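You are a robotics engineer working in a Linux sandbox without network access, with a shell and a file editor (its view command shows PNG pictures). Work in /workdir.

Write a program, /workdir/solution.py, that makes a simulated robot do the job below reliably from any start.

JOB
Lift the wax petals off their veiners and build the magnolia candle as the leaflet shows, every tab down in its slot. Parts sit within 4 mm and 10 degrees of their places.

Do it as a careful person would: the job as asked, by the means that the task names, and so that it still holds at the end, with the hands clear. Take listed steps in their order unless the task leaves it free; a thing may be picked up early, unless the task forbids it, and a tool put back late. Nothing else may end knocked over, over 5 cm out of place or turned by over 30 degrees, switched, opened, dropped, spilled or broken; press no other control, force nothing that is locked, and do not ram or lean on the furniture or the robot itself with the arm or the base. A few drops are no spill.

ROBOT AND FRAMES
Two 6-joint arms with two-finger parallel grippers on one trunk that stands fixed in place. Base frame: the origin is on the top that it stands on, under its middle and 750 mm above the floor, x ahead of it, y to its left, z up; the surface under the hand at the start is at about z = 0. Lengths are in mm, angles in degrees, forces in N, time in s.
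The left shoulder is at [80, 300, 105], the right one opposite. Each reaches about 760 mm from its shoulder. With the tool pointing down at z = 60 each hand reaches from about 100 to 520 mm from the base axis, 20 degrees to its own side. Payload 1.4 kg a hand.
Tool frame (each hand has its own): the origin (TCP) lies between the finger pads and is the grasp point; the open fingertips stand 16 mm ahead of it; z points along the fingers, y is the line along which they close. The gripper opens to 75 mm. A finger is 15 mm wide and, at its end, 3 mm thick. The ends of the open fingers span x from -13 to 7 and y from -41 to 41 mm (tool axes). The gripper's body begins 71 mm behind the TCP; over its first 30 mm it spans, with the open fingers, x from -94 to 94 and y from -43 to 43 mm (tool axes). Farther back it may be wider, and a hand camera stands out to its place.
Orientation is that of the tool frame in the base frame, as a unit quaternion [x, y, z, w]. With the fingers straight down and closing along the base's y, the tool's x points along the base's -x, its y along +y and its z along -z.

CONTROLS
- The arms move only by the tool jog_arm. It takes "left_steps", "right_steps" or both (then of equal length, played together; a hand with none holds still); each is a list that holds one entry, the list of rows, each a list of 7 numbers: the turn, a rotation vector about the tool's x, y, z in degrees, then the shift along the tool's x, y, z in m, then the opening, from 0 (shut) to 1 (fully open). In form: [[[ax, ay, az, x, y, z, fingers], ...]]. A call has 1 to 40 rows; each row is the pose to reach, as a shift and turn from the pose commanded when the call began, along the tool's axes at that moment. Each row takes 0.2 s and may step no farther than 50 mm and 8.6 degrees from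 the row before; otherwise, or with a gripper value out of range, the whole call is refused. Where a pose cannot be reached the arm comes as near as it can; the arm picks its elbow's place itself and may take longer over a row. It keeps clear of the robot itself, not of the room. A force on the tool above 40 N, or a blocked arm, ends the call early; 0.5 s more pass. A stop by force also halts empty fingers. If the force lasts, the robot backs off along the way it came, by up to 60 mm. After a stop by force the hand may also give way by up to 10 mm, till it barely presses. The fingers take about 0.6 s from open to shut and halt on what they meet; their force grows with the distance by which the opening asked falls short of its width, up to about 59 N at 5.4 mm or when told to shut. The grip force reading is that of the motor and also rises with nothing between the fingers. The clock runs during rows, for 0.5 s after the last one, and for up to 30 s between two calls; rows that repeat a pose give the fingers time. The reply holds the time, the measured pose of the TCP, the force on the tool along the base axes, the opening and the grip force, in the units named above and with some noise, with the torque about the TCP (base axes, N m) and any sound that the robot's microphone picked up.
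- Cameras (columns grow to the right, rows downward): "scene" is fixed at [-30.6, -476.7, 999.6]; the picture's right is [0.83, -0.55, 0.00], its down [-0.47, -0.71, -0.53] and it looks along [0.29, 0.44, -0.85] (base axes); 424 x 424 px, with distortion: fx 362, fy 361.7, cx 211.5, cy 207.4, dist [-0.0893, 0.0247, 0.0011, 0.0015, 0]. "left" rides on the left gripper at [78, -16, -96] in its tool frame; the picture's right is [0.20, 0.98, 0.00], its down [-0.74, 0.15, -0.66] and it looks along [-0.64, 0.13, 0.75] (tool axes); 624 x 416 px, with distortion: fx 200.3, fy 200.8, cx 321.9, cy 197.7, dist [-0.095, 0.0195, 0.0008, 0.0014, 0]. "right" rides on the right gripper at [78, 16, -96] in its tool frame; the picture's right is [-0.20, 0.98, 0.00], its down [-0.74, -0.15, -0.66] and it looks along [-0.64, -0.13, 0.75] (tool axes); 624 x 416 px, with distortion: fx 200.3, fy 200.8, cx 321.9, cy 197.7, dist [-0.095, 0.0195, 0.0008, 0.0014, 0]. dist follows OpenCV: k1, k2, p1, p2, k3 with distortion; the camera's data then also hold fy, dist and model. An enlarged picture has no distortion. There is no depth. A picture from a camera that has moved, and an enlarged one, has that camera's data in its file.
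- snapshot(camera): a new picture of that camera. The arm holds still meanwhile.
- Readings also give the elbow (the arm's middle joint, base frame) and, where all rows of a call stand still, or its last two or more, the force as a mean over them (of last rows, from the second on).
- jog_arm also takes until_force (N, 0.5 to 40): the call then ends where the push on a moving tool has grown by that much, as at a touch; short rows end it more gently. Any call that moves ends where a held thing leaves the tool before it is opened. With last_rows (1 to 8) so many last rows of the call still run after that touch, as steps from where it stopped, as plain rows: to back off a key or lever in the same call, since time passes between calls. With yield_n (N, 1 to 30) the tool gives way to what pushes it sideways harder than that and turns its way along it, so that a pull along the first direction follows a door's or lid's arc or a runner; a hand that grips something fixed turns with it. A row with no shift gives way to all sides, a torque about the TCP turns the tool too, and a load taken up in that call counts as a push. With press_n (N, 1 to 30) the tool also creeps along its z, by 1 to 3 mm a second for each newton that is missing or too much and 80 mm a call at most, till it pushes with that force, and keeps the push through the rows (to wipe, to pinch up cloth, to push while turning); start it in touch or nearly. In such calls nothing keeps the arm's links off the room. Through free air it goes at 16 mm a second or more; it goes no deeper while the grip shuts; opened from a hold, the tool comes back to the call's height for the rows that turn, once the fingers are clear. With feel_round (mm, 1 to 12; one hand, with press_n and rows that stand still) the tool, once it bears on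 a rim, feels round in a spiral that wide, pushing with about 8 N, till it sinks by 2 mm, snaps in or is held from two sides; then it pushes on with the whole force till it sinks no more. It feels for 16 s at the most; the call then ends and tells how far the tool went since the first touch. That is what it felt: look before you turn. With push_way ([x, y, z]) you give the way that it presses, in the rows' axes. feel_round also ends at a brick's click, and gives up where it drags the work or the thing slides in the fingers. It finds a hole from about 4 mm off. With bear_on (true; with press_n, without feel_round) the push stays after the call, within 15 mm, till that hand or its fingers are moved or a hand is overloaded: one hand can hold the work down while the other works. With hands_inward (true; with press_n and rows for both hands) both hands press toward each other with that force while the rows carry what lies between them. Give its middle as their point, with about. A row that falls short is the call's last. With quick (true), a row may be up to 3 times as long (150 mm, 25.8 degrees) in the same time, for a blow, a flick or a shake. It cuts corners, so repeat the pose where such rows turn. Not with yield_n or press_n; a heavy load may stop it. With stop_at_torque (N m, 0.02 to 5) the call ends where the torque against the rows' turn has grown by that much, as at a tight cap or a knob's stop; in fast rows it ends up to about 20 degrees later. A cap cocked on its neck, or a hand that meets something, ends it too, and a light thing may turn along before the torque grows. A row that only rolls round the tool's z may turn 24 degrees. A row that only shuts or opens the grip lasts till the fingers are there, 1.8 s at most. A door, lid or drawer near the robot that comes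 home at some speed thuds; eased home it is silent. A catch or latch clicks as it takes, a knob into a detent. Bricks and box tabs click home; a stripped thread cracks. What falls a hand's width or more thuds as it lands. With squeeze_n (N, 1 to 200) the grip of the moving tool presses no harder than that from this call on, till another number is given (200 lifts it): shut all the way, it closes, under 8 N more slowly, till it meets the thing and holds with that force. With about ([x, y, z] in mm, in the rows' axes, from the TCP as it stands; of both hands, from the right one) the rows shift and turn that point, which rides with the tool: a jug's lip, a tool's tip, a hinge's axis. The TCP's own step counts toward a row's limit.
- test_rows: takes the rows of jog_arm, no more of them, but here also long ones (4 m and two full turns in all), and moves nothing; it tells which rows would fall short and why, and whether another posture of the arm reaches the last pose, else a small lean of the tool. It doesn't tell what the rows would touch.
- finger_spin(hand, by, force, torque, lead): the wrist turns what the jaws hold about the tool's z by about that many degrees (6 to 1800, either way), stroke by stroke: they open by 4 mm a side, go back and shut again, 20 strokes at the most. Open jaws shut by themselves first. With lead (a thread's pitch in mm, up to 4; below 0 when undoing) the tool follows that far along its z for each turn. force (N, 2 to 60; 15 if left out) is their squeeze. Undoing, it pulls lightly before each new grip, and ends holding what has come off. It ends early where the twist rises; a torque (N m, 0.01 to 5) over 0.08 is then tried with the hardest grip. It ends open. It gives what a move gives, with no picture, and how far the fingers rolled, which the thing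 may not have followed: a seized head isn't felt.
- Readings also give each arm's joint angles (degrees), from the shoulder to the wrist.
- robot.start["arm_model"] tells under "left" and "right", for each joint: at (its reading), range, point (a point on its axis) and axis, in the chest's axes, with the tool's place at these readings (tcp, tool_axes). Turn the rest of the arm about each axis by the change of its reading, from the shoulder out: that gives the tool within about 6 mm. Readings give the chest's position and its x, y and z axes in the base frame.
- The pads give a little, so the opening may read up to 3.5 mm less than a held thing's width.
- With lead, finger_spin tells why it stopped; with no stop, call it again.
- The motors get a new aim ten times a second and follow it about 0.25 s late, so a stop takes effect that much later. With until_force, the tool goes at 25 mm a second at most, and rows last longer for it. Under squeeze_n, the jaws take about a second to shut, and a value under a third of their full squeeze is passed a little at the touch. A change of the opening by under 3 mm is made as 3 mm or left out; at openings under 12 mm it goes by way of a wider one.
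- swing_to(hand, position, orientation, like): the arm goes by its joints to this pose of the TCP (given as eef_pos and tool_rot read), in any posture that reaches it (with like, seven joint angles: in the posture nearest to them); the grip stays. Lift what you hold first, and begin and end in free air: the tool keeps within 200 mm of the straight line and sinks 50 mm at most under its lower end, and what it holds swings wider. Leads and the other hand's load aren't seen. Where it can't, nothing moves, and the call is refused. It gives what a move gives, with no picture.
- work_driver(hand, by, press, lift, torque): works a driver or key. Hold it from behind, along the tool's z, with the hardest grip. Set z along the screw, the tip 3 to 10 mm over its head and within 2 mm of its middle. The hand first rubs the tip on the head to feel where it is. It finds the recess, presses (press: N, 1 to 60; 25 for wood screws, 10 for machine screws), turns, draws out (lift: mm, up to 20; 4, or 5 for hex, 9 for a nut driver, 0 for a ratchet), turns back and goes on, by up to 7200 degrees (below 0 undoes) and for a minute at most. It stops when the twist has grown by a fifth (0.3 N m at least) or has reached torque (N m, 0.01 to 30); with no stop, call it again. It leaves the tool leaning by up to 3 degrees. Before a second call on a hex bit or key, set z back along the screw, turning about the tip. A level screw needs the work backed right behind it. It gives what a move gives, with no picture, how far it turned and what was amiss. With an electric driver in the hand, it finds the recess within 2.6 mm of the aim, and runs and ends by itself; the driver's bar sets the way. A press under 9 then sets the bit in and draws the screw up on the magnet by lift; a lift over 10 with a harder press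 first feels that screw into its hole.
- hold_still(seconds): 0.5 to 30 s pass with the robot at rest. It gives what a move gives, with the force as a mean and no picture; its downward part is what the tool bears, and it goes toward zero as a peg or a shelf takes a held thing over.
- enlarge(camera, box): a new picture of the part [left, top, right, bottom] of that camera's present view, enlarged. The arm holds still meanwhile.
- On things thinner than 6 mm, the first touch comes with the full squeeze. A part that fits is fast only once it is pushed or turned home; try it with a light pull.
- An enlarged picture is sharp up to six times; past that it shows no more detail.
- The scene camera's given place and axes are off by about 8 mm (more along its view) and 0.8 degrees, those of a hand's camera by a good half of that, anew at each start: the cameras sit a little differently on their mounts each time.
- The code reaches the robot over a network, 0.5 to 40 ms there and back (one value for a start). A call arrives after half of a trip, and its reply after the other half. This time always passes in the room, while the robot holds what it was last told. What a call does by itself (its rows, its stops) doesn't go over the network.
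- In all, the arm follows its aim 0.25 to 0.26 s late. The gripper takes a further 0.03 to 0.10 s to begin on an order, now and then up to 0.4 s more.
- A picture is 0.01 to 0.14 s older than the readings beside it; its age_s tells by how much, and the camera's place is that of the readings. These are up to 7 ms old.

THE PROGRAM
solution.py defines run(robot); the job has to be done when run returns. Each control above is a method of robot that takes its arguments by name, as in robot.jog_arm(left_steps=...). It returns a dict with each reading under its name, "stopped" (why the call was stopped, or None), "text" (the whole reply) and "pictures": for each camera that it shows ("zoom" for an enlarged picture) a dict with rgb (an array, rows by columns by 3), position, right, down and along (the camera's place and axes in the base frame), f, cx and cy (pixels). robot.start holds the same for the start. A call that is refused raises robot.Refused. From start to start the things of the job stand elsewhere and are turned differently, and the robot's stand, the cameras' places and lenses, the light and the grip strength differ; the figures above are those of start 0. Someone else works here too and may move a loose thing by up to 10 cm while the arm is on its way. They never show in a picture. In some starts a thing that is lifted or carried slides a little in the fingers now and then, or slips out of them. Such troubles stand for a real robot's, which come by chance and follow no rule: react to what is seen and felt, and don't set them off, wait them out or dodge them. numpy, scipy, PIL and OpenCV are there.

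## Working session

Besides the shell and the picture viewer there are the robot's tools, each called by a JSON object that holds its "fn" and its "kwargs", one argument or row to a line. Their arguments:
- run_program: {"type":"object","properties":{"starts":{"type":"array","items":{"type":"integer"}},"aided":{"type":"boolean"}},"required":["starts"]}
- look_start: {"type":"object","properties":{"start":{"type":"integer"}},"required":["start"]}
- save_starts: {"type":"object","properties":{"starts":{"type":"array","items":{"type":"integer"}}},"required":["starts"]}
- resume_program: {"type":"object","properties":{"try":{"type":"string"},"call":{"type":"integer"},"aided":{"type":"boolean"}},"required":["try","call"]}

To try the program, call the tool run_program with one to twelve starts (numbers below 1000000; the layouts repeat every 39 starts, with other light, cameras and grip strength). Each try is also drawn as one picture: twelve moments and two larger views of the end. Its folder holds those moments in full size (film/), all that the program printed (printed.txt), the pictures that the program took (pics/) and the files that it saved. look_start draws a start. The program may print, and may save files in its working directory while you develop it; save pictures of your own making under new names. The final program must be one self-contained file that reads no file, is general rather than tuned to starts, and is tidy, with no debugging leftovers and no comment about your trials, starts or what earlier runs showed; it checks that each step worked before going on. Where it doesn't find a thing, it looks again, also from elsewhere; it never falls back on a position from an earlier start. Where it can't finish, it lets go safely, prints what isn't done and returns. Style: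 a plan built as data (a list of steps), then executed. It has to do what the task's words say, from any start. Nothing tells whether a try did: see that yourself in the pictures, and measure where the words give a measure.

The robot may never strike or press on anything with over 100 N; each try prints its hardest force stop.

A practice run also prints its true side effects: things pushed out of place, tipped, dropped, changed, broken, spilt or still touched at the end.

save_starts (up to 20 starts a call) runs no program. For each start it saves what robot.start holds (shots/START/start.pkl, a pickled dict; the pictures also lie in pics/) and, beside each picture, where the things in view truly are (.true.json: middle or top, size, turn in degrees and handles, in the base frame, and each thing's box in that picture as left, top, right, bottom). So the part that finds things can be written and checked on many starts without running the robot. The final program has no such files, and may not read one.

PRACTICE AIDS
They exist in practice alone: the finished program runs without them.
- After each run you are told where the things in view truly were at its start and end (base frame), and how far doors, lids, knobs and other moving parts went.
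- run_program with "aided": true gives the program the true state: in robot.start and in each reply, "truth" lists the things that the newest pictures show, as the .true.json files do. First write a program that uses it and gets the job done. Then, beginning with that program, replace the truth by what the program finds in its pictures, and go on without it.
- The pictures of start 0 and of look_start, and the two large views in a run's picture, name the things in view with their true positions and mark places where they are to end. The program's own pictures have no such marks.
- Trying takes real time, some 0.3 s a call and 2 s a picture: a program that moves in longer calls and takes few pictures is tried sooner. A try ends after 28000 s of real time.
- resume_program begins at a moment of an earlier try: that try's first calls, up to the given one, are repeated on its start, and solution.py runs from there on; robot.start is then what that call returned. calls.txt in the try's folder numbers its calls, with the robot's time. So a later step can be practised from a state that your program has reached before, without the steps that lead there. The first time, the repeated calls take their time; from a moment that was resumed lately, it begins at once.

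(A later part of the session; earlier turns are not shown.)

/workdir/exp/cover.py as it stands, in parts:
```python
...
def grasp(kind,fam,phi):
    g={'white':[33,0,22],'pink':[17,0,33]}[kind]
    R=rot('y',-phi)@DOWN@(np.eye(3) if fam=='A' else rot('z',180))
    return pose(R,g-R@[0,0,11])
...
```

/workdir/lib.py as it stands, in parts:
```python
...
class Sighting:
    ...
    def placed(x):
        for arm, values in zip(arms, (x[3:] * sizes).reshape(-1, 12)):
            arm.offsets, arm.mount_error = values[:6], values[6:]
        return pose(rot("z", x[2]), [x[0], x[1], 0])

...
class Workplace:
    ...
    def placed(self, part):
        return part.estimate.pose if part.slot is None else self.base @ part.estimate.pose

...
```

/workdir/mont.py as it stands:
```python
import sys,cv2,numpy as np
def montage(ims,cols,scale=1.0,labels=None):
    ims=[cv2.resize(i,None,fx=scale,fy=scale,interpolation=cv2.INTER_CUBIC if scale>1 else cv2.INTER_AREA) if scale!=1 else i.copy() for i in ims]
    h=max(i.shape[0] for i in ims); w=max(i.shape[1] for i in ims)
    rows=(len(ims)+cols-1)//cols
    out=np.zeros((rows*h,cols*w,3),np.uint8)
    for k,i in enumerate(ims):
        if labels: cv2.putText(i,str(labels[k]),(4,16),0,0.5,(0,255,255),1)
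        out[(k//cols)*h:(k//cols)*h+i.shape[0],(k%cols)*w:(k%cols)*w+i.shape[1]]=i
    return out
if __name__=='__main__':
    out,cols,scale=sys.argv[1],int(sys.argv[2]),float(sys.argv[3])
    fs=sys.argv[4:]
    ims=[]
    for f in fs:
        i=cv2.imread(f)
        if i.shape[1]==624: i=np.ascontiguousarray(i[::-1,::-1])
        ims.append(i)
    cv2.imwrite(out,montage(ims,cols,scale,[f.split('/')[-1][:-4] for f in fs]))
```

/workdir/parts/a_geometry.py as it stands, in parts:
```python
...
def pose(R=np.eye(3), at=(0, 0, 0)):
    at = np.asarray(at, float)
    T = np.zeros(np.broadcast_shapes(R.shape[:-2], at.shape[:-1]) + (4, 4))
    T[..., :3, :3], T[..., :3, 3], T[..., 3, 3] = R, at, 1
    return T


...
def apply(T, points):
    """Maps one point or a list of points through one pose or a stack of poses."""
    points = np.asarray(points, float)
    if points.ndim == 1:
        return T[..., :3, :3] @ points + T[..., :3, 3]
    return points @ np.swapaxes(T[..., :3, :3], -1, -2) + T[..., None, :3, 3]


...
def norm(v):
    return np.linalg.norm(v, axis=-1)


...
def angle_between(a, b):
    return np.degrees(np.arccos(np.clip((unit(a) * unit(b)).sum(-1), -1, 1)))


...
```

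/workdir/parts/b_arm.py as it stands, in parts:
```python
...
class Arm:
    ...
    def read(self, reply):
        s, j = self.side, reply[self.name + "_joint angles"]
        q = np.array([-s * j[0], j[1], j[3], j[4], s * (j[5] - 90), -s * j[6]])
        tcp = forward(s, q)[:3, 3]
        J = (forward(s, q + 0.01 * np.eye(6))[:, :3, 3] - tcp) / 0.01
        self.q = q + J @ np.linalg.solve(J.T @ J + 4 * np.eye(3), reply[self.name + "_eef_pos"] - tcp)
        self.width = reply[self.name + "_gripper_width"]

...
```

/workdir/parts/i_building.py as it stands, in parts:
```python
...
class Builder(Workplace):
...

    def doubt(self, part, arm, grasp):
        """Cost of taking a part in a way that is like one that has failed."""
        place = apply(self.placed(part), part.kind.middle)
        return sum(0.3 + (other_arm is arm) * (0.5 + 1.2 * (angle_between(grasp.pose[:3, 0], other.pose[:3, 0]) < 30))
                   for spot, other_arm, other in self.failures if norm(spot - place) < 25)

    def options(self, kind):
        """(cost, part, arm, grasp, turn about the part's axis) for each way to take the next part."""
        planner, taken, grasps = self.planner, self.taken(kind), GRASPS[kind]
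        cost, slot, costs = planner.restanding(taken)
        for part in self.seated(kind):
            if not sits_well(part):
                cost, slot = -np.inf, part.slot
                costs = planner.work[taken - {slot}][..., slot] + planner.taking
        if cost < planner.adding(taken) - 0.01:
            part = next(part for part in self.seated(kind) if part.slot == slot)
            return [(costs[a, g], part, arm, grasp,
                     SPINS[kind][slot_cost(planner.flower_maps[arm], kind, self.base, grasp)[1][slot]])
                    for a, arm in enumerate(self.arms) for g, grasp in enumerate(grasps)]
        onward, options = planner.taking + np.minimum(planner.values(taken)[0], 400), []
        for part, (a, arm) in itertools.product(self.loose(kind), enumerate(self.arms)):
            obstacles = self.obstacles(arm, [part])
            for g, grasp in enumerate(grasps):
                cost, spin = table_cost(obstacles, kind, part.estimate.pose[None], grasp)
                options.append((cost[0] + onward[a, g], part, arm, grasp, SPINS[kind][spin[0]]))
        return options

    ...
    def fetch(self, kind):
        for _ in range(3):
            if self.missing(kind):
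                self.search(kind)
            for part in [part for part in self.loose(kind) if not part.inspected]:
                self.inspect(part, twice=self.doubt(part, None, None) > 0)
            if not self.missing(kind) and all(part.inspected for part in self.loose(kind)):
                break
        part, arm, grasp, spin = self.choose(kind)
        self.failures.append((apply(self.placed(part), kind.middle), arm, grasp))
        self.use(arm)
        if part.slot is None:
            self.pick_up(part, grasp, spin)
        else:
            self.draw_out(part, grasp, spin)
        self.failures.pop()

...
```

```bash
cd /workdir && cat parts/f_finding.py; cat exp/harness.py; cat ins.sh resume.sh build.sh; ls; ls runs | tail -20
```

```text
# ---------------------------------------------------------------- finding things

TABLE_COLOUR = np.array([0.85, 1, 0.85], np.float32)
BASE_BODY = [(BASE, np.eye(4))]
BASE_MIDDLE = np.array([0, 0, 30.0])


def white_balance(picture):
    """Gains that give the green table its usual colour in this camera."""
    colours = picture.rgb.reshape(-1, 3) + np.float32(1)
    ratios = colours / colours[:, 1:2]
    green = (ratios[:, 0] < 0.94) & (ratios[:, 2] < 0.96) & (colours[:, 1] > 50)
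    return TABLE_COLOUR / np.median(ratios[green], 0) if green.mean() > 0.03 else picture.arm.balance


def chroma(picture, blur=0.7):
    """Log ratios of red and blue to green, zero on the table, and the brightness of green."""
    colours = cv2.GaussianBlur(picture.rgb * picture.arm.balance, (0, 0), blur)
    red, green, blue = np.moveaxis(np.log(colours / TABLE_COLOUR + 2), -1, 0)
    return red - green, blue - green, colours[..., 1]


def pixels_per_mm(picture, point):
    return picture.focal[0] / max(apply(inv(picture.camera), point)[2], 20)


def wide_view(arm):
    picture = Picture(arm, arm.robot.snapshot(camera=arm.name)["pictures"][arm.name])
    arm.balance = white_balance(picture)
    return picture


def close_view(arm, points, border):
    """An enlarged picture of these points and of border mm round them."""
    lens, points = Picture(arm, arm.lens), np.reshape(points, (-1, 3))
    uv = np.clip(lens.project(points), 0, lens.size)
    half = np.ptp(uv, axis=0) / 2 + border * pixels_per_mm(lens, points.mean(0))
    half = np.clip((half / lens.size).max(), 0.085, 0.5) * lens.size
    corner = np.clip((uv.min(0) + uv.max(0)) / 2 - half, 0, lens.size - 2 * half)
    reply = arm.robot.enlarge(camera=arm.name, box=[int(v) for v in np.r_[corner, corner + 2 * half]])
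    return Picture(arm, reply["pictures"]["zoom"])


def bare_table(picture):
    """Pixels that surely show the table; crumbs of wax on it don't count."""
    red, blue, green = chroma(picture, 1.2)
    bare = cv2.medianBlur(np.uint8((np.hypot(red, blue) < 0.1) & (green > 25) & (cover_of(picture) > 1000)), 5)
    crumb, doubt = (cv2.getStructuringElement(cv2.MORPH_ELLIPSE, (2 * round(mm * picture.focal[0]) + 1,) * 2)
                    for mm in (3.5 / picture.camera[2, 3], 0.007))
    return cv2.erode(cv2.morphologyEx(bare, cv2.MORPH_CLOSE, crumb), doubt)


def match(picture, image, poses, probes, reach, step):
    """Slides each pose over the table to where its probes, (pixels, weights), score best in the image."""
    steps = np.arange(-reach, reach + 0.1, step)
    shifts, middle = grid(steps, steps, [0]), poses[:, :3, 3].mean(0)
    slide = (picture.project(middle + shifts) - picture.project(middle))[:, None]
    image = cv2.GaussianBlur(image.astype(np.float32), (0, 0), 0.6 * step * pixels_per_mm(picture, middle))
    scores = np.array([sample(image, uv + slide) @ weights for uv, weights in probes])
    return pose(at=shifts[scores.argmax(1)]) @ poses, scores.max(1)


def lime_spots(picture):
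    """Places on the table where a patch of the base's colour and size shows, the likeliest first."""
    red, blue, green = chroma(picture)
    lime = cv2.morphologyEx(np.uint8((blue < -0.13) & (red < 0.12) & (green > 35)), cv2.MORPH_CLOSE, np.ones((5, 5)))
    spots = []
    for contour in cv2.findContours(lime, cv2.RETR_EXTERNAL, cv2.CHAIN_APPROX_NONE)[0]:
        if len(contour) > 30:
            rim = picture.at_height(cv2.convexHull(contour), 25)
            (x, y), radius = cv2.minEnclosingCircle(np.float32(rim[:, :2]))
            area = cv2.contourArea(np.float32(rim[:, :2]))
            if 30 < radius < 62 and area > 1800 and 100 < x < 650 and abs(y) < 550:
                spots.append((abs(radius - 43) / 10 - area / (np.pi * radius ** 2) * 3, x, y))
    return [np.array([x, y, BASE_MIDDLE[2]]) for _, x, y in sorted(spots)]


def find_base(picture, spot):
    """The base's pose, as an arm that may not be calibrated yet sees it near the given spot."""
    ring = lambda radius, height, first: rot("z", np.arange(first, 360, 72))[:, :, 0] * radius + height * UP
    dark = np.concatenate([ring(32, 27, 36), ring(18, 35, 0), ring(0, 35, 0), ring(52, 14, 0), ring(52, 14, 36)])
    bright = np.concatenate([ring(32, 28, 0), ring(32, 28, 14), ring(32, 28, 58), ring(20, 36, 36), ring(11, 36, 0)])
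    lime = (picture.rgb * picture.arm.balance) @ np.float32([0, 1, -1])
    lime = np.clip(lime / np.percentile(lime, 98), 0.3, 0.8)
    yaw, nearer = grid(np.arange(-36, 36, 6), np.arange(-0.12, 0.13, 0.06)).T
    poses = pose(rot("z", yaw), spot - BASE_MIDDLE + nearer[:, None] * (picture.camera[:3, 3] - spot))
    weights = np.r_[-np.ones(len(dark)), np.ones(len(bright))]
    probes = [(uv, weights) for uv in picture.project(apply(poses, np.r_[dark, bright]))]
    poses, scores = match(picture, lime, poses, probes, 40, 2.5)
    cover = cover_of(picture)
    fits = [track(picture, BASE_BODY, guess(poses[k], 5, 15, BASE_MIDDLE), cover, (3, 2.5, 2, 1.5, 1, 0.6, 0.6))
            for k in np.argsort(-scores)[:3]]
    return max(fits, key=lambda fit: fit.score)


def find_fingers(picture):
    """Where the fingers really are in a picture of them."""
    body, cover = [(finger_mesh(picture.width, FINGER[:7]), np.eye(4))], picture.depths([])
    return track(picture, body, guess(picture.arm.tool(picture.q), 0.5, 3), cover, (5, 4, 3, 2, 1.2, 0.6, 0.6))


class Sighting:
    """A fit of the base or of the fingers, kept as the camera saw it."""

    def __init__(self, picture, fit, of_base):
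        self.picture, self.seen, self.of_base = picture, inv(picture.camera) @ fit.pose, of_base
        cov = fit.loosened(0.25, 0.8).cov if of_base else fit.loosened(0.5, 0.1).cov
        self.whitening = np.linalg.cholesky(np.linalg.inv(cov)).T

    def error(self, base):
        picture = self.picture
        error = inv(picture.camera @ self.seen) @ (base if self.of_base else picture.arm.tool(picture.q))
        fifths = np.round(heading(error) / 72)
        error = self.whitening @ to_twist(error @ pose(rot("z", -72 * fifths)))
        return error / (1 + error @ error / 40) ** 0.25


def calibrate(arms, sightings, base):
    """Fits the joints' offsets and the cameras' mounts to the sightings; returns the base's pose."""
    sizes = np.tile(np.r_[np.full(6, 2.0), np.radians([0.5] * 3), 3, 3, 8], len(arms))

    def placed(x):
        for arm, values in zip(arms, (x[3:] * sizes).reshape(-1, 12)):
            arm.offsets, arm.mount_error = values[:6], values[6:]
        return pose(rot("z", x[2]), [x[0], x[1], 0])

    def residuals(x):
        T = placed(x)
        return np.concatenate([x[3:]] + [sighting.error(T) for sighting in sightings])

    present = np.concatenate([np.r_[arm.offsets, arm.mount_error] for arm in arms]) / sizes
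    return placed(least_squares(residuals, np.r_[base[:2, 3], heading(base), present], ftol=1e-4, max_nfev=25).x)


def colour_masks(picture):
    """Pixels of each kind's colour. A white petal may blush at its root and fade to cream at its tip."""
    red, blue, green = chroma(picture)
    lit = green > 55
    pink = lit & (red > 0.41) & (blue > 0.17)
    return {WHITE: (green > 85) & (red + blue > 0.36) & (blue > 0.07) & ~pink, PINK: pink,
            HEART: lit & (red > 0.22) & (blue < -0.42)}


def likeness(picture, kind):
    """How well each pixel suits the kind, from 0 to 1."""
    red, blue, green = chroma(picture)
    if kind is HEART:
        return np.clip((red - blue - 0.55) / 0.3, 0, 1)
    if kind is PINK:
        return np.clip((red + blue - 0.3) / 0.3, 0, 1)
    pale = np.clip((red - 0.05) / 0.1, 0, 1) * np.clip((blue + 0.08) / 0.06, 0, 1) * np.clip((green - 65) / 30, 0, 1)
    rosy, bright = (red + blue - 0.33) / 0.04, (green / np.median(green) - 1.55) / 0.35
    return pale * (0.6 + 0.4 * np.clip(np.maximum(rosy, bright), 0, 1))


def colour_spots(picture):
    """(kind, place on the table) of every patch that may be a part."""
    spots = []
    for kind, mask in colour_masks(picture).items():
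        room = cv2.distanceTransform(cv2.morphologyEx(np.uint8(mask), cv2.MORPH_CLOSE, np.ones((3, 3))), cv2.DIST_L2, 3)
        for _ in range(25):
            _, radius, _, uv = cv2.minMaxLoc(room)
            if radius < 1.9:
                break
            place = picture.at_height(uv, kind.usual_height)[0]
            scale = pixels_per_mm(picture, place)
            cv2.circle(room, uv, int(max(radius * 1.5, 30 * scale)), 0, -1)
            if 4 < radius / scale < 45 and -60 < place[0] < 720 and abs(place[1]) < 800:
                spots.append((kind, place))
    return spots


def resting(kind, R, middle):
    """Poses with the given orientations that touch the table, their middles over the given place."""
    at = middle - R @ kind.middle
    at[..., 2] = -(kind.mesh.vertices @ R[..., 2, :, None]).min((-1, -2))
    return pose(R, at)


def refit(kind, start, pictures, covers, reaches):
    """Carries an estimate through the pictures in turn, allowing for the arm's error between them."""
    scores = []
    for picture, cover in zip(pictures, covers):
        prior = start.loosened(0.4, 1.2, kind.middle) if scores else start
        start = track(picture, kind.whole, prior, cover, reaches)
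        scores.append(start.score)
    return Estimate(start.pose, start.cov, np.mean(scores))


def rough_poses(kind, attitudes, place, picture, reach):
    """Poses near a place in these attitudes, one for every turn, and how well each suits the picture's colours."""
    eye = picture.camera[:3, 3]
    R = np.concatenate([rot("z", np.arange(0, 360, 15 if tilt or kind is not HEART else 360)) @ rot("x", roll)
                        @ rot("y", tilt) for tilt, roll in attitudes])
    poses, probes = resting(kind, R, place), []
    poses[:, :2, 3] += np.outer((apply(poses, kind.middle)[:, 2] - place[2]) / (eye[2] - place[2]), eye[:2] - place[:2])
    for T in poses:
        points, ways, _ = kind.mesh.outline(apply(inv(T), eye))
        uv, normals, depth = outline_in_picture(picture, inv(picture.camera) @ T, points[::3], ways[::3])
        normals *= 2.2 * picture.focal[0] / depth[:, None]
        probes.append((np.r_[uv - normals, uv + normals], np.repeat([1, -0.8], len(uv)) / (len(uv) + 20)))
    return match(picture, likeness(picture, kind), poses, probes, reach, 3)


def find_part(kind, place, pictures, others=(), reach=27):
    """The pose of a part of this kind near a place that fits the pictures best, as the last one sees it."""
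    covers, colour = [cover_of(picture, others) for picture in pictures], likeness(pictures[-1], kind)
    usual, overturned = ([(tilt, 0)] for tilt in kind.rest_tilts)
    best = Estimate(np.eye(4), np.eye(6))
    # Attitudes, how far off they may be in degrees and mm, how many to try, and the fit that makes them needless.
    for attitudes, degrees, mm, tries, enough in ((usual, 1.5, 2.5, 3, 1), (overturned, 4, 3, 3, 1),
                                                  (kind.other_attitudes, 12, 6, 12, 0.8)):
        if best.score > enough:
            break
        poses, scores = rough_poses(kind, attitudes, place, pictures[0], reach)
        to_beat = best.score + 0.02 * (attitudes is not usual)
        for _ in range(tries):
            T = poses[scores.argmax()]
            start = guess(T, [degrees, degrees, 12], [8, 8, mm], kind.middle)
            fit = refit(kind, start, pictures, covers, (5, 4, 3, 2, 1.2, 0.7, 0.7))
            fit.score *= np.clip(pictures[-1].lookup(colour, apply(fit.pose, kind.inner)).mean() / 0.5, 0, 1)
            best = fit if fit.score > max(best.score, to_beat) else best
            scores[np.trace(poses[:, :3, :3] @ T[:3, :3].T, axis1=1, axis2=2) > 2.75] = -9
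            if best.score > 0.8 or scores.max() < 0:
                break
    return best


# ================================================================ practice harness
import time, pickle, traceback, builtins
np.set_printoptions(precision=2, suppress=True, linewidth=200)
LIMIT=1100
RESUME=None
class _S: f=None; calls=0; t=0; n=0; last=None; b=None; depth=0; truth=None; pics=0; shots=[]; keep=[]
def log(*a):
    if _S.f is None: _S.f=open("log.txt","w")
    _S.f.write("[%d %.0fs] "%(_S.calls,_S.t)+" "*_S.depth+" ".join("%.2f"%x if isinstance(x,(float,np.floating)) else str(x) for x in a)+"\n");_S.f.flush()
def print(*a): log("PRINT",*a); builtins.print(*a)
class _Robot:
    def __init__(s,r): s.r=r;s.start=r.start;s.Refused=r.Refused
    def __getattr__(s,name):
        def call(**k):
            _S.calls+=1
            if _S.calls>LIMIT: raise RuntimeError('call limit')
            r=getattr(s.r,name)(**k);_S.pics+=name in("snapshot","enlarge")
            if "time_s" in r: _S.t=r["time_s"];_S.last=r
            if r.get("truth"): _S.truth=r["truth"]
            if r.get("stopped"): log("STOPPED",name,r["stopped"])
            for line in r.get("text","").split("\n"):
                if any(w in line for w in("sound","thud","click","crack","short by","heard")): log("TEXT",line[:200])
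            return r
        return call
def _att(T): return "yaw %.0f tilt %.1f roll %.1f"%(np.degrees(np.arctan2(-T[0,1],T[1,1])),np.degrees(np.arctan2(-T[2,0],T[2,2])),np.degrees(np.arcsin(np.clip(T[2,1],-1,1))))
def _g(G): return "%s phi %.0f side %.0f at %s"%("B" if G[0,0]>0 else "A",np.degrees(np.arctan2(G[0,2],-G[2,2])),np.degrees(np.arcsin(G[1,2])),apply(G,[0,0,FINGER_TIP]))
def _truth(kind,T):
    ts=[t for t in _S.truth or [] if kind.name in t["name"]]
    if not ts: return ""
    t=min(ts,key=lambda t:norm(np.array(t["centre"])-T[:3,3]));return "true %s yaw %s tilt %s"%(t["centre"],t["yaw"],t["tilt"])
def _wrap(cls,name,before=None,after=None):
    f=getattr(cls,name)
    def g(s,*a,**k):
        if before: log(name,*before(s,*a,**k))
        _S.depth+=1
        try: r=f(s,*a,**k)
        finally: _S.depth-=1
        if after: log(name,"->",*after(s,r,*a,**k))
        return r
    setattr(cls,name,g)
_track=track
def track(picture,body,prior,cover,*a,**k):
    fit=_track(picture,body,prior,cover,*a,**k)
    if getattr(picture,"call",None) is None: picture.call=_S.calls;picture.fits={};_flush();_S.shots.append(picture)
    key=body[0][0]
    if key not in picture.fits or fit.score>picture.fits[key][0].score or key in(WHITE.crown,PINK.crown): picture.fits[key]=(fit,body,cover,prior)
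    return fit
def _flush():
    for p in _S.shots:
        rec=dict(q=p.q,offsets=p.arm.offsets,mount=p.arm.mount,way=p.way,command=p.command,arm=p.arm.name,camera=p.camera,tool=p.arm.tool(p.q),width=p.width,focal=p.focal,centre=p.centre,balance=p.arm.balance,jpg=cv2.imencode(".jpg",p.rgb[:,:,::-1],[1,97,cv2.IMWRITE_JPEG_SAMPLING_FACTOR,cv2.IMWRITE_JPEG_SAMPLING_FACTOR_444])[1],call=p.call,fits=[])
        for fit,body,cover,prior in p.fits.values():
            names=[("base" if m is BASE else next((k.name+(" crown" if m is k.crown else "") for k in SLOTS if m in(k.mesh,k.crown)),"fingers"),P) for m,P in body]
            rec["fits"].append(dict(body=names,pose=fit.pose,score=fit.score,prior=(prior.pose,prior.cov),uv=np.float32(p.project(apply(fit.pose,visible_outline(p,body,fit.pose,cover)[0])))))
        with open("shots.pkl","ab") as f: pickle.dump(rec,f)
    _S.shots.clear()
def _force(s): return np.array(_S.last[s.arm.name+"_wrist_force"])
_wrap(Builder,"sight_base",after=lambda s,r,e:(s.arm.name,r,s.arm.q.round(),s.base[:2,3] if r else "",heading(s.base) if r else "",s.arm.offsets))
_wrap(Builder,"scan",before=lambda s,t,*a,**k:(t,))
_wrap(Builder,"identify",after=lambda s,r,k,p:(p,)+((s.parts[-1].kind.name,s.parts[-1].estimate.score,s.parts[-1].estimate.pose[:3,3],_att(s.parts[-1].estimate.pose)) if r else ("no",)))
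_wrap(Builder,"inspect",after=lambda s,r,p,**k:(s.arm.name,p.kind.name,p in s.parts,p.estimate.score,p.estimate.pose[:3,3],_att(p.estimate.pose),"low",apply(p.estimate.pose,p.kind.mesh.vertices)[:,2].min(),_truth(p.kind,p.estimate.pose)))
_wrap(Builder,"choose",after=lambda s,r,k:(k.name,r[0].slot,r[0].estimate.pose[:3,3],r[1].name,_g(r[2].pose),"" if r[2].for_slots else "TAB","left %.1f"%s.planner.to_finish[s.taken(k)]))
_wrap(Builder,"measure",after=lambda s,r,p,*a:(p.estimate.score,p.estimate.pose[:3,3],_att(p.estimate.pose),"low",apply(p.estimate.pose,p.kind.mesh.vertices)[:,2].min()))
_wrap(Builder,"close_on",before=lambda s,p,g,T:(s.arm.q.round(),_g(inv(T)@s.arm.tool()),"F",_force(s)))
_wrap(Builder,"see_held",after=lambda s,r,*a:(s.grip.score,"w",s.arm.width,_g(inv(s.grip.pose)),*((lambda T:("foot",apply(T,s.held.kind.foot),_att(T)))(inv(_S.flower.pose@SLOTS[s.held.kind][_S.slot])@s.arm.tool()@s.grip.pose) if _S.slot is not None else ()),"F",_force(s)))
def _fl(s,r,*a): _S.flower=s.flower;return (s.flower.score,to_twist(inv(s.base)@s.flower.pose)*np.r_[[57.3]*3,1,1,1])
_wrap(Builder,"see_flower",after=_fl)
def _ins(s,slot,seat): _S.slot=slot;return (slot,s.held.kind.name,s.arm.name,_g(inv(s.grip.pose)))
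_wrap(Builder,"enter",after=lambda s,r,o:(r,o))
_wrap(Builder,"review",before=lambda s,ps:(len(ps),))
_S.slot=None
_wrap(Builder,"insert",before=_ins)
def _fe(s,k): _S.slot=None;_save(s);return (k.name,"cpu %.0f pics %d"%(time.process_time(),_S.pics))
_wrap(Builder,"fetch",before=_fe)
_wrap(Builder,"set_down",before=lambda s,goal,g:(goal[:3,3],_att(goal)))
_sw=seating_error
def seating_error(k,s,T):
    e=_sw(k,s,T)
    if e[1]>1e-6: _S.err[k,s]=np.array(e)
    return e
_S.err={}
_wrap(Builder,"check_seated",after=lambda s,r,ps:[x for p in ps for x in(p.kind.name[:5],p.slot,p.estimate.score,_S.err.get((p.kind,p.slot)),"BAD" if p in r else "ok",_truth(p.kind,s.placed(p)) if len(ps)==1 else "|")])
_wrap(Builder,"back_off",before=lambda s:(s.arm.width,))
_wrap(Arm,"settle",after=lambda s,r,f,g,*a,**k:(s.miss(f,g),))
_S.way={}
_rd=Arm.read
def _read(s,r):
    q=getattr(s,"q",None);_rd(s,r)
    if q is not None:
        w=_S.way.setdefault(s.name,np.zeros(6));w[:]=np.clip(w+s.q-q,-.5,.5)
Arm.read=_read
_pi=Picture.__init__
def _pinit(s,arm,data):
    _pi(s,arm,data)
    s.way=_S.way.get(arm.name,np.zeros(6)).copy();s.command=arm.command
Picture.__init__=_pinit
import io,copy,zlib,base64
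_IDS={id(k):("kind",i) for i,k in enumerate(SLOTS)};_IDS.update({id(g):("grasp",i,j) for i,k in enumerate(SLOTS) for j,g in enumerate(GRASPS[k])})
def _plain(x):
    if id(x) in _IDS: return ("ID",_IDS[id(x)])
    if isinstance(x,Arm): return ("ARM",x.name)
    if isinstance(x,(Part,Estimate)): return ("OBJ",type(x).__name__,{k:_plain(v) for k,v in vars(x).items()})
    if isinstance(x,(list,tuple)): return ("SEQ",type(x).__name__,[_plain(v) for v in x])
    return ("RAW",x)
def _save(b):
    st=dict(call=_S.calls,step=_S.step,arms=[{k:v for k,v in vars(a).items() if k not in("robot","lens")} for a in b.arms],lens=[dict(a.lens,rgb=None) for a in b.arms],seen=b.room.seen,parking=[b.parking[a] for a in b.arms],rest={k:_plain(getattr(b,k)) for k in("arm","base","parts","blanks","searches","inspections","failures","grasp")})
    with open("states.pkl","ab") as f: pickle.dump((_S.calls,zlib.compress(pickle.dumps(st))),f)
def _load(robot,blob):
    st=pickle.loads(zlib.decompress(base64.b64decode(blob)));b=Builder.__new__(Builder);b.arms=[]
    for d,l in zip(st["arms"],st["lens"]):
        a=Arm.__new__(Arm);vars(a).update(d);a.robot=robot;a.lens=dict(l,rgb=np.zeros((416,624,3),np.uint8));b.arms.append(a)
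    def real(x):
        if x[0]=="ID": k=list(SLOTS)[x[1][1]];return k if x[1][0]=="kind" else GRASPS[k][min(x[1][2],len(GRASPS[k])-1)]
        if x[0]=="ARM": return next(a for a in b.arms if a.name==x[1])
        if x[0]=="OBJ": c=globals()[x[1]];o=c.__new__(c);vars(o).update({k:real(v) for k,v in x[2].items()});return o
        if x[0]=="SEQ": return getattr(builtins,x[1])(real(v) for v in x[2])
        return x[1]
    ini=Arm.__init__;arms=b.arms;Arm.__init__=lambda s,*a:None;Builder.__init__(b,robot);Arm.__init__=ini;b.arms=arms
    vars(b).update({k:real(v) for k,v in st["rest"].items()});b.room.seen=st["seen"];b.parking=dict(zip(b.arms,st["parking"]));_S.calls=st["call"]
    return b,st["step"]
_co=carry_out
def carry_out(b,step):
    _S.step=step.name;return _co(b,step)
def _resumed(robot):
    global Builder
    b,name=_load(robot,RESUME);del PLAN[:[s.name for s in PLAN].index(name)];b.arm.read(robot.hold_still(seconds=.5));_S.b=b;hook(b);cls=Builder
    class Builder(cls):
        def __new__(c,*a): return b
    _run(robot)
def hook(b): pass
_run=run
def run(robot):
    try: (_resumed if RESUME else _run)(_Robot(robot))
    except Exception: log(traceback.format_exc());builtins.print(traceback.format_exc()[-600:])
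    _flush();log("END cpu %.0f pics %d"%(time.process_time(),_S.pics))
#!/bin/bash
# ins.sh RUN from to
awk -v a=$2 -v b=$3 '{n=substr($1,2)+0; if(n>=a&&n<=b)print}' /workdir/runs/$1/log.txt | sed 's/ [0-9]*s\]/]/;s/see_held ->/H/;s/see_flower ->/Fl/;s/  */ /g' | cut -c1-${W:-150}
#!/bin/bash
# resume.sh RUN call [hookfile]: dev build that goes on from the state saved at that call
cd /workdir; ./build.sh dev
python3 - "$@" <<'P'
import sys,pickle,base64
f=open('/workdir/runs/%s/states.pkl'%sys.argv[1],'rb');S={}
try:
    while 1: c,b=pickle.load(f);S[c]=b
except EOFError: pass
print(list(S));c=max(k for k in S if k<=int(sys.argv[2]));print('resume at call',c)
open('/workdir/solution.py','a').write('\nRESUME=%r\n'%base64.b64encode(S[c]).decode()+(open(sys.argv[3]).read() if len(sys.argv)>3 else ''))
P
#!/bin/bash
cd /workdir; cat parts/*.py > lib.py
if [ "$1" == "final" ]; then cp lib.py solution.py; elif [ "$1" == "dev" ]; then cat lib.py exp/harness.py > solution.py; fi
__pycache__
build.sh
exp
ins.sh
lib.py
mont.py
parts
pics
plot.py
resume.sh
runs
shot.py
shots
show.py
solution.py
src
start0
v
012_start4
012_start5
012_start8
013_start0
013_start3
013_start5
014_start0
014_start3
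015_start0
015_start3
015_start5
015_start8
016_start8
017_start8
018_start0
018_start1
018_start2
018_start4
018_start6
018_start8
```

```bash
cd /workdir && python3 - <<'E'
import re
p='parts/i_building.py'
s=open(p).read()
old=s[s.index("    def doubt(self, part, arm, grasp):"):s.index("    def options(self, kind):")]
new='''    def failures_at(self, part):
        place = apply(self.placed(part), part.kind.middle)
        return [(arm, grasp) for spot, arm, grasp in self.failures if norm(spot - place) < 25]

    def doubt(self, part, arm, grasp):
        """Cost of taking a part in a way that is like one that has failed."""
        return sum(0.3 + (other_arm is arm) * (0.5 + 1.2 * (angle_between(grasp.pose[:3, 0], other.pose[:3, 0]) < 30))
                   for other_arm, other in self.failures_at(part))

'''
s=s.replace(old,new).replace("twice=self.doubt(part, None, None) > 0","twice=bool(self.failures_at(part))")
open(p,'w').write(s)
E
cat runs/018_start4/printed.txt | head -20; W=190 ./ins.sh 018_start4 0 2000 | grep -E "inspect|choose|PRINT|identify|fetch" | head -60
```

```text
seat white petal 5 of 5: no white petal can be taken
seat white petal 5 of 5: no white petal can be taken
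seat white petal 5 of 5: no white petal can be taken
seat white petal 5 of 5: no white petal can be taken
seat white petal 5 of 5: no white petal can be taken
seat white petal 5 of 5: no white petal can be taken
seat white petal 5 of 5: no white petal can be taken
seat white petal 5 of 5: no white petal can be taken
seat white petal 5 of 5: no white petal can be taken
seat white petal 5 of 5: no white petal can be taken
seat white petal 5 of 5: no white petal can be taken
seat white petal 5 of 5: no white petal can be taken
Not done: seat white petal 5 of 5; check the white petals; seat heart 1 of 1; seat pink petal 1 of 5; seat pink petal 2 of 5; seat pink petal 3 of 5; seat pink petal 4 of 5; seat pink petal 5 of 5; check the whole flower
[72] identify -> [ 100.82 -154.06 28.45] heart 0.61 [ 100.37 -156.5 13.19] yaw 0 tilt 0.3 roll 0.0
[73] identify -> [99.88 44.55 4.73] pink petal 0.79 [98.3 11.53 12.42] yaw 84 tilt 59.9 roll -1.5
[76] identify -> [403.94 -13.9 4.73] pink petal 0.84 [401.54 -46.97 7.73] yaw 85 tilt 59.7 roll -0.2
[77] identify -> [ 440.76 -133.78 4.73] pink petal 0.86 [ 415.14 -155.68 7.19] yaw 39 tilt 59.8 roll 0.3
[80] identify -> [ 437.43 -240.86 4.73] pink petal 0.86 [ 450.23 -218.75 7.8 ] yaw -120 tilt 60.0 roll -0.4
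[81] identify -> [ 380.28 -356.98 4.73] pink petal 0.80 [ 409.45 -359.46 7.91] yaw 174 tilt 59.4 roll 0.5
[94] identify -> [557.26 -91.67 4.73] no
[97] identify -> [421.1 284.85 6.47] white petal 0.89 [447.74 309.96 10.59] yaw -136 tilt 39.2 roll 0.3
[98] identify -> [425.74 462.59 6.47] white petal 0.92 [388.3 481.44 11.12] yaw -31 tilt 39.4 roll -0.1
[99] identify -> [428.36 179.57 6.47] white petal 0.91 [399.79 165.62 10.76] yaw 48 tilt 39.2 roll -0.0
[100] identify -> [402.58 11.74 4.73] no
[105] identify -> [331.36 369.88 6.47] white petal 0.63 [307.28 368.71 16.97] yaw -4 tilt 2.6 roll 0.2
[111] identify -> [200.87 478.11 6.47] white petal 0.85 [196.5 521.39 14.44] yaw -85 tilt 34.9 roll -34.5
[111] fetch white petal cpu 16 pics 58
[113] inspect -> left white petal True 0.88 [448.21 308.58 11.04] yaw -136 tilt 39.0 roll -0.0 low -0.63 true [418.0, 293.0, 2.0] yaw -134.0 tilt 39
[115] inspect -> left white petal True 0.96 [385.69 485.17 12.31] yaw -31 tilt 39.5 roll 0.4 low 0.61 true [400.0, 470.0, 2.0] yaw -29.0 tilt 39
[117] inspect -> left white petal True 0.94 [399.86 163.49 10.9 ] yaw 48 tilt 39.3 roll -0.1 low -0.73 true [413.0, 190.0, 2.0] yaw 49.0 tilt 39
[119] inspect -> left white petal True 0.89 [308.02 368.49 18.12] yaw -6 tilt 2.3 roll 0.4 low 4.49 true [327.0, 366.0, 27.0] yaw -4.0 tilt 2
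[121] inspect -> left white petal True 0.91 [198.8 523.6 15.29] yaw -85 tilt 34.6 roll -34.0 low 1.33 true [188.0, 489.0, 7.0] yaw -104.0 tilt 46
[121] choose -> white petal None [308.02 368.49 18.12] left A phi 8 side 0 at [33.4 0. 20.56] left 5.3
[142] fetch white petal cpu 20 pics 72
[142] choose -> white petal None [385.69 485.17 12.31] left A phi 40 side 0 at [36.81 0. 22.38] left 4.3
[171] fetch white petal cpu 22 pics 83
[171] choose -> white petal None [399.86 163.49 10.9 ] left B phi 48 side 0 at [36.8 -0. 22.36] left 3.2
[184] fetch white petal cpu 24 pics 86
[186] inspect -> left white petal True 0.93 [358.66 251.29 10.3 ] yaw -120 tilt 38.7 roll 0.2 low -1.41 true [338.0, 227.0, 2.0] yaw -118.0 tilt 39
[186] choose -> white petal None [358.66 251.29 10.3 ] left B phi 8 side 0 at [32.41 -0. 20.42] left 3.2
[214] fetch white petal cpu 27 pics 98
[214] choose -> white petal None [448.21 308.58 11.04] left B phi 39 side 0 at [ 0.47 -0. -13.63] TAB left 2.1
[228] fetch white petal cpu 29 pics 101
[230] inspect -> left white petal True 0.96 [327.29 441.87 12.13] yaw 150 tilt 38.2 roll -0.3 low 0.33 true [292.0, 455.0, 2.0] yaw 151.0 tilt 39
[230] choose -> white petal None [327.29 441.87 12.13] left B phi 0 side 0 at [31.43 -0. 20.42] left 2.1
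[255] fetch white petal cpu 32 pics 112
[255] PRINT seat white petal 5 of 5: no white petal can be taken
[256] fetch white petal cpu 33 pics 112
[258] inspect -> left white petal True 0.90 [196.65 520.75 14.67] yaw -85 tilt 34.3 roll -34.3 low 0.80 true [188.0, 489.0, 7.0] yaw -104.0 tilt 46
[258] PRINT seat white petal 5 of 5: no white petal can be taken
[259] fetch white petal cpu 35 pics 113
[261] inspect -> left white petal True 0.92 [196.5 520.53 14.43] yaw -85 tilt 34.2 roll -34.2 low 0.64 true [188.0, 489.0, 7.0] yaw -104.0 tilt 46
[261] PRINT seat white petal 5 of 5: no white petal can be taken
[262] fetch white petal cpu 37 pics 114
[264] inspect -> left white petal True 0.92 [197.27 520.45 14.59] yaw -85 tilt 34.4 roll -34.2 low 0.69 true [188.0, 489.0, 7.0] yaw -104.0 tilt 46
[264] PRINT seat white petal 5 of 5: no white petal can be taken
[265] fetch white petal cpu 40 pics 115
[267] inspect -> left white petal True 0.88 [196.75 520.96 14.66] yaw -85 tilt 34.4 roll -34.4 low 0.65 true [188.0, 489.0, 7.0] yaw -104.0 tilt 46
[267] PRINT seat white petal 5 of 5: no white petal can be taken
[268] fetch white petal cpu 42 pics 116
[270] inspect -> left white petal True 0.89 [196.35 520.93 14.59] yaw -85 tilt 34.4 roll -34.2 low 0.69 true [188.0, 489.0, 7.0] yaw -104.0 tilt 46
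[270] PRINT seat white petal 5 of 5: no white petal can be taken
[271] fetch white petal cpu 44 pics 117
[273] inspect -> left white petal True 0.90 [196.44 520.94 14.87] yaw -85 tilt 34.6 roll -34.1 low 0.82 true [188.0, 489.0, 7.0] yaw -104.0 tilt 46
[273] PRINT seat white petal 5 of 5: no white petal can be taken
[274] fetch white petal cpu 46 pics 118
[276] inspect -> left white petal True 0.90 [196.56 520.98 14.71] yaw -85 tilt 34.4 roll -34.3 low 0.77 true [188.0, 489.0, 7.0] yaw -104.0 tilt 46
[276] PRINT seat white petal 5 of 5: no white petal can be taken
[277] fetch white petal cpu 48 pics 119
[279] inspect -> left white petal True 0.92 [195.95 521.34 14.73] yaw -85 tilt 34.3 roll -34.3 low 0.79 true [188.0, 489.0, 7.0] yaw -104.0 tilt 46
[279] PRINT seat white petal 5 of 5: no white petal can be taken
[280] fetch white petal cpu 50 pics 120
[282] inspect -> left white petal True 0.93 [196.06 521.43 14.93] yaw -85 tilt 34.4 roll -34.3 low 0.94 true [188.0, 489.0, 7.0] yaw -104.0 tilt 46
```

```bash
cd /workdir && W=190 ./ins.sh 018_start1 430 700 | grep -vE "settle|scan" | head -120
```

```text
[433] close_on [-75. 33. 93. 75. 4. 13.] A phi 40 side -0 at [24.49 0.59 32.46] F [ 1.3 -1.8 1.4]
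[436] H 0.86 w 37.90 A phi 40 side -2 at [24.42 -0.25 32.8 ] F [-0.6 1.1 -2.2]
[436] insert 4 pink petal left A phi 40 side -2 at [24.42 -0.25 32.8 ]
[438] Fl 0.59 [-0.48 0.34 0.32 0.99 -0.14 0.59]
[438] H 0.65 w 37.90 A phi 41 side -2 at [23.94 -0.07 33.25] foot [ 0.1 -1.94 58.69] yaw -0 tilt 1.0 roll 0.4 F [ 2.3 -2.3 1.6]
[440] Fl 0.56 [-0.65 0.25 0.23 1.35 -0.48 -0.01]
[440] H 0.85 w 37.90 A phi 42 side -2 at [23.37 -0.15 33.33] foot [-1.92 -0.67 14.77] yaw 0 tilt 1.4 roll -0.1 F [-0.9 -0.9 2.1]
[442] Fl 0.44 [-0.77 0.03 -0. 1.97 -0.57 0.46]
[442] H 0.68 w 37.90 A phi 43 side -2 at [22.96 -0.27 33.35] foot [-0.92 1.03 3.91] yaw 0 tilt 0.8 roll -0.1 F [ 3.5 -2.3 1. ]
[446] Fl 0.45 [-0.74 0.12 0.01 0.88 -1.14 0.23]
[446] H 0.84 w 37.90 A phi 43 side -2 at [22.7 -0.26 33.38] foot [0.65 1.18 4.46] yaw -0 tilt 0.6 roll -0.0 F [ 0.2 -0.1 -0.4]
[448] Fl 0.44 [-0.74 0.17 -0.06 0.66 -1.46 0.14]
[448] H 0.78 w 37.90 A phi 43 side -2 at [22.62 -0.32 33.4 ] foot [0.45 0.84 4.61] yaw -0 tilt 0.8 roll -0.3 F [0. 0.7 0.7]
[450] Fl 0.38 [-0.66 0.17 -0.2 0.54 -1.42 -0.28]
[450] H 0.82 w 37.90 A phi 43 side -2 at [22.5 -0.32 33.35] foot [-0.51 0.1 -3.13] yaw -0 tilt 1.6 roll -1.0 F [-1.9 0.3 0.5]
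[450] enter -> True 0
[452] Fl 0.34 [-0.69 0.14 -0.25 0.34 -1.76 0.26]
[452] H 0.84 w 37.90 A phi 43 side -1 at [22.5 -0.27 33.37] foot [ -0.28 -0.36 -11.18] yaw -0 tilt 0.1 roll -0.3 F [ 4. -1.4 1.9]
[455] Fl 0.50 [-0.76 0.07 -0.1 0.83 -1.41 0.77]
[455] check_seated -> pink 4 0.75 [-0.1 1.09 1.33] ok true [346.0, 11.0, 52.0] yaw -72.0 tilt 4
[455] fetch pink petal cpu 51 pics 176
[455] choose -> pink petal 1 [ 5.73 17.64 36.87] left B phi -2 side 0 at [21.54 -0. 31.26] left 9.3
[457] Fl 0.52 [-0.48 0.31 -0.12 -1.41 -0.07 -0.4 ]
[463] Fl 0.50 [-0.63 0.36 0.25 -0.27 0.29 -0.43]
[468] Fl 0.46 [-0.61 0.29 0.03 -0.81 -0.44 -0.01]
[471] close_on [-40. 22. 88. 69. -6. 66.] B phi -2 side -0 at [21.18 0.27 30.51] F [ 1.7 -0.7 -0.8]
[474] H 0.48 w 37.90 B phi -2 side 1 at [21.31 -0.11 31.85] F [-0.2 0. -1.8]
[474] insert 2 pink petal left B phi -2 side 1 at [21.31 -0.11 31.85]
[476] Fl 0.52 [-0.03 0.93 0.19 -2.27 0.31 0.36]
[476] PRINT seat pink petal 3 of 5: the pink petal can't be made out between the fingers
[476] back_off 37.90
[478] insert 2 pink petal left B phi -2 side 1 at [21.31 -0.11 31.85]
[480] Fl 0.51 [ 0.1 0.95 0.09 -2.43 0.63 0.17]
[480] PRINT seat pink petal 3 of 5: the pink petal can't be made out between the fingers
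[480] back_off 37.90
[482] insert 3 pink petal left B phi -2 side 1 at [21.31 -0.11 31.85]
[484] Fl 0.48 [ 0.37 0.08 0.28 -0.98 -0.07 -0.87]
[484] PRINT seat pink petal 3 of 5: the pink petal can't be made out between the fingers
[484] back_off 37.90
[486] insert 2 pink petal left B phi -2 side 1 at [21.31 -0.11 31.85]
[488] Fl 0.52 [-0.14 1.03 0.32 -1.62 0.99 0.13]
[488] PRINT seat pink petal 3 of 5: the pink petal can't be made out between the fingers
[488] back_off 37.90
[490] insert 1 pink petal left B phi -2 side 1 at [21.31 -0.11 31.85]
[492] Fl 0.44 [-0.29 0.92 -0.4 -2.71 -0.36 -0.07]
[492] PRINT seat pink petal 3 of 5: the pink petal can't be made out between the fingers
[492] back_off 37.90
[494] insert 3 pink petal left B phi -2 side 1 at [21.31 -0.11 31.85]
[497] Fl 0.46 [ 0.37 0.08 0.31 -1.07 0.1 -0.93]
[497] H 0.32 w 37.90 B phi -1 side 2 at [19.98 -0.17 32.31] foot [-0.79 1.17 57. ] yaw -1 tilt 1.1 roll 1.6 F [0.7 1.2 0.8]
[499] Fl 0.41 [-0.12 0.23 0.28 -0.51 0.52 -0.52]
[499] H 0.54 w 37.90 B phi 0 side 1 at [19.87 -0.1 32.35] foot [ 1.53 -1.04 15.78] yaw 1 tilt 1.2 roll -0.3 F [-0.6 0.9 1.3]
[501] Fl 0.45 [-0.58 0.52 0.24 -0.54 0.54 -0.77]
[501] H 0.39 w 37.90 B phi 0 side 1 at [19.95 -0.14 32.33] foot [-0.57 0.78 4.97] yaw 0 tilt 0.7 roll -0.2 F [ 0.2 -0.3 1.5]
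[503] Fl 0.49 [-0.78 0.5 0.01 -0.86 0.16 -0.41]
[503] H 0.47 w 37.90 B phi 0 side 1 at [19.94 -0.18 32.38] foot [-0.16 -0.25 -3.31] yaw 0 tilt 0.6 roll -1.6 F [-1.6 1.2 -0.6]
[503] enter -> True 0
[505] Fl 0.49 [-0.9 0.5 0.15 -0.18 0.24 0.06]
[505] H 0.48 w 37.90 B phi 0 side 1 at [19.98 -0.22 32.51] foot [ 0.92 -0.48 -13.7 ] yaw -0 tilt 0.2 roll -0.1 F [ 2.7 -3.5 1.1]
[508] Fl 0.44 [-0.82 0.49 0.18 -0.65 0.41 0.3 ]
[508] check_seated -> pink 3 0.00 [-1.9 1.36 3.96] BAD true [346.0, 11.0, 52.0] yaw -72.0 tilt 4
[508] review 1
[510] Fl 0.48 [ 0.09 -0.05 0.37 1.18 0.25 0.42]
[510] check_seated -> pink 3 0.01 [0.03 0.46 0.47] BAD true [346.0, 11.0, 52.0] yaw -72.0 tilt 4
[512] Fl 0.48 [ 0.2 -0.02 0.7 -0.97 1.19 -0.21]
[512] check_seated -> pink 3 0.02 [0.06 0.21 0.16] BAD true [346.0, 11.0, 52.0] yaw -72.0 tilt 4
[514] Fl 0.42 [ 0.12 -0.14 0.16 0.15 0.59 -0.76]
[514] check_seated -> pink 3 0.01 [-0.03 0.21 0.11] BAD true [346.0, 11.0, 52.0] yaw -72.0 tilt 4
[514] fetch pink petal cpu 56 pics 194
[517] identify -> [287.25 -11.67 4.73] no
[533] identify -> [260.81 -3.65 4.73] no
[593] identify -> [297.65 -26.96 4.73] no
[596] identify -> [277.96 -11.26 4.73] no
[599] identify -> [265.12 -5.24 4.73] no
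[629] identify -> [300.46 -15.44 4.73] no
[647] identify -> [267.65 -8.09 4.73] no
[662] choose -> pink petal None [ 130.7 -161.75 10.96] right B phi 52 side 0 at [25.03 -0. 32.38] left 10.7
[665] PRINT seat pink petal 3 of 5: the pink petal isn't where it was
[665] back_off 48.50
[666] fetch pink petal cpu 77 pics 265
[672] identify -> [122.99 -97.89 4.73] pink petal 0.85 [118.06 -68.42 10.55] yaw -81 tilt 59.8 roll -0.2
[672] Traceback (most recent call last):
[672] END cpu 78 pics 268
```

```bash
cd /workdir && cat shot.py | head -40; python3 shot.py 018_start1 474 476 484 497 499 503 505 508 510 -c 3
```

```text
#!/usr/bin/env python3
"""shot.py RUN call call ... [-n no overlay] [-s scale] [-c cols]"""
import sys,pickle,cv2,numpy as np,glob
from mont import montage
def load(run):
    out={}
    with open((run if run.startswith('/') else '/workdir/runs/'+run)+'/shots.pkl','rb') as f:
        while 1:
            try: r=pickle.load(f);out[r['call']]=r
            except EOFError: return out
def image(r,overlay=True,scale=1):
    im=cv2.resize(cv2.imdecode(r['jpg'],1),None,fx=scale,fy=scale,interpolation=cv2.INTER_CUBIC)
    if overlay:
        for c,f in zip([(255,0,0),(0,0,255),(0,255,255),(255,255,0),(255,0,255)]*9,r['fits']):
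            for u in f['uv']: cv2.circle(im,tuple(np.round(((u+.5)*scale-.5)*16).astype(int)),14,c,-1,cv2.LINE_AA,4)
    return np.ascontiguousarray(im[::-1,::-1])
if __name__=='__main__':
    a=sys.argv[1:];ov='-n' not in a;a=[x for x in a if x!='-n'];sc,cols=1,3
    if '-s' in a: i=a.index('-s');sc=float(a[i+1]);del a[i:i+2]
    if '-c' in a: i=a.index('-c');cols=int(a[i+1]);del a[i:i+2]
    ims=[];lab=[]
    for x in a:
        if '_' in x or '/' in x: S=load(x);continue
        c=max(k for k in S if k<=int(x));ims.append(image(S[c],ov,sc));lab.append('%d '%c+' '.join('%.2f'%f['score'] for f in S[c]['fits']))
    cv2.imwrite('/workdir/v/s.png',montage(ims,min(cols,len(ims)),1,lab))
```

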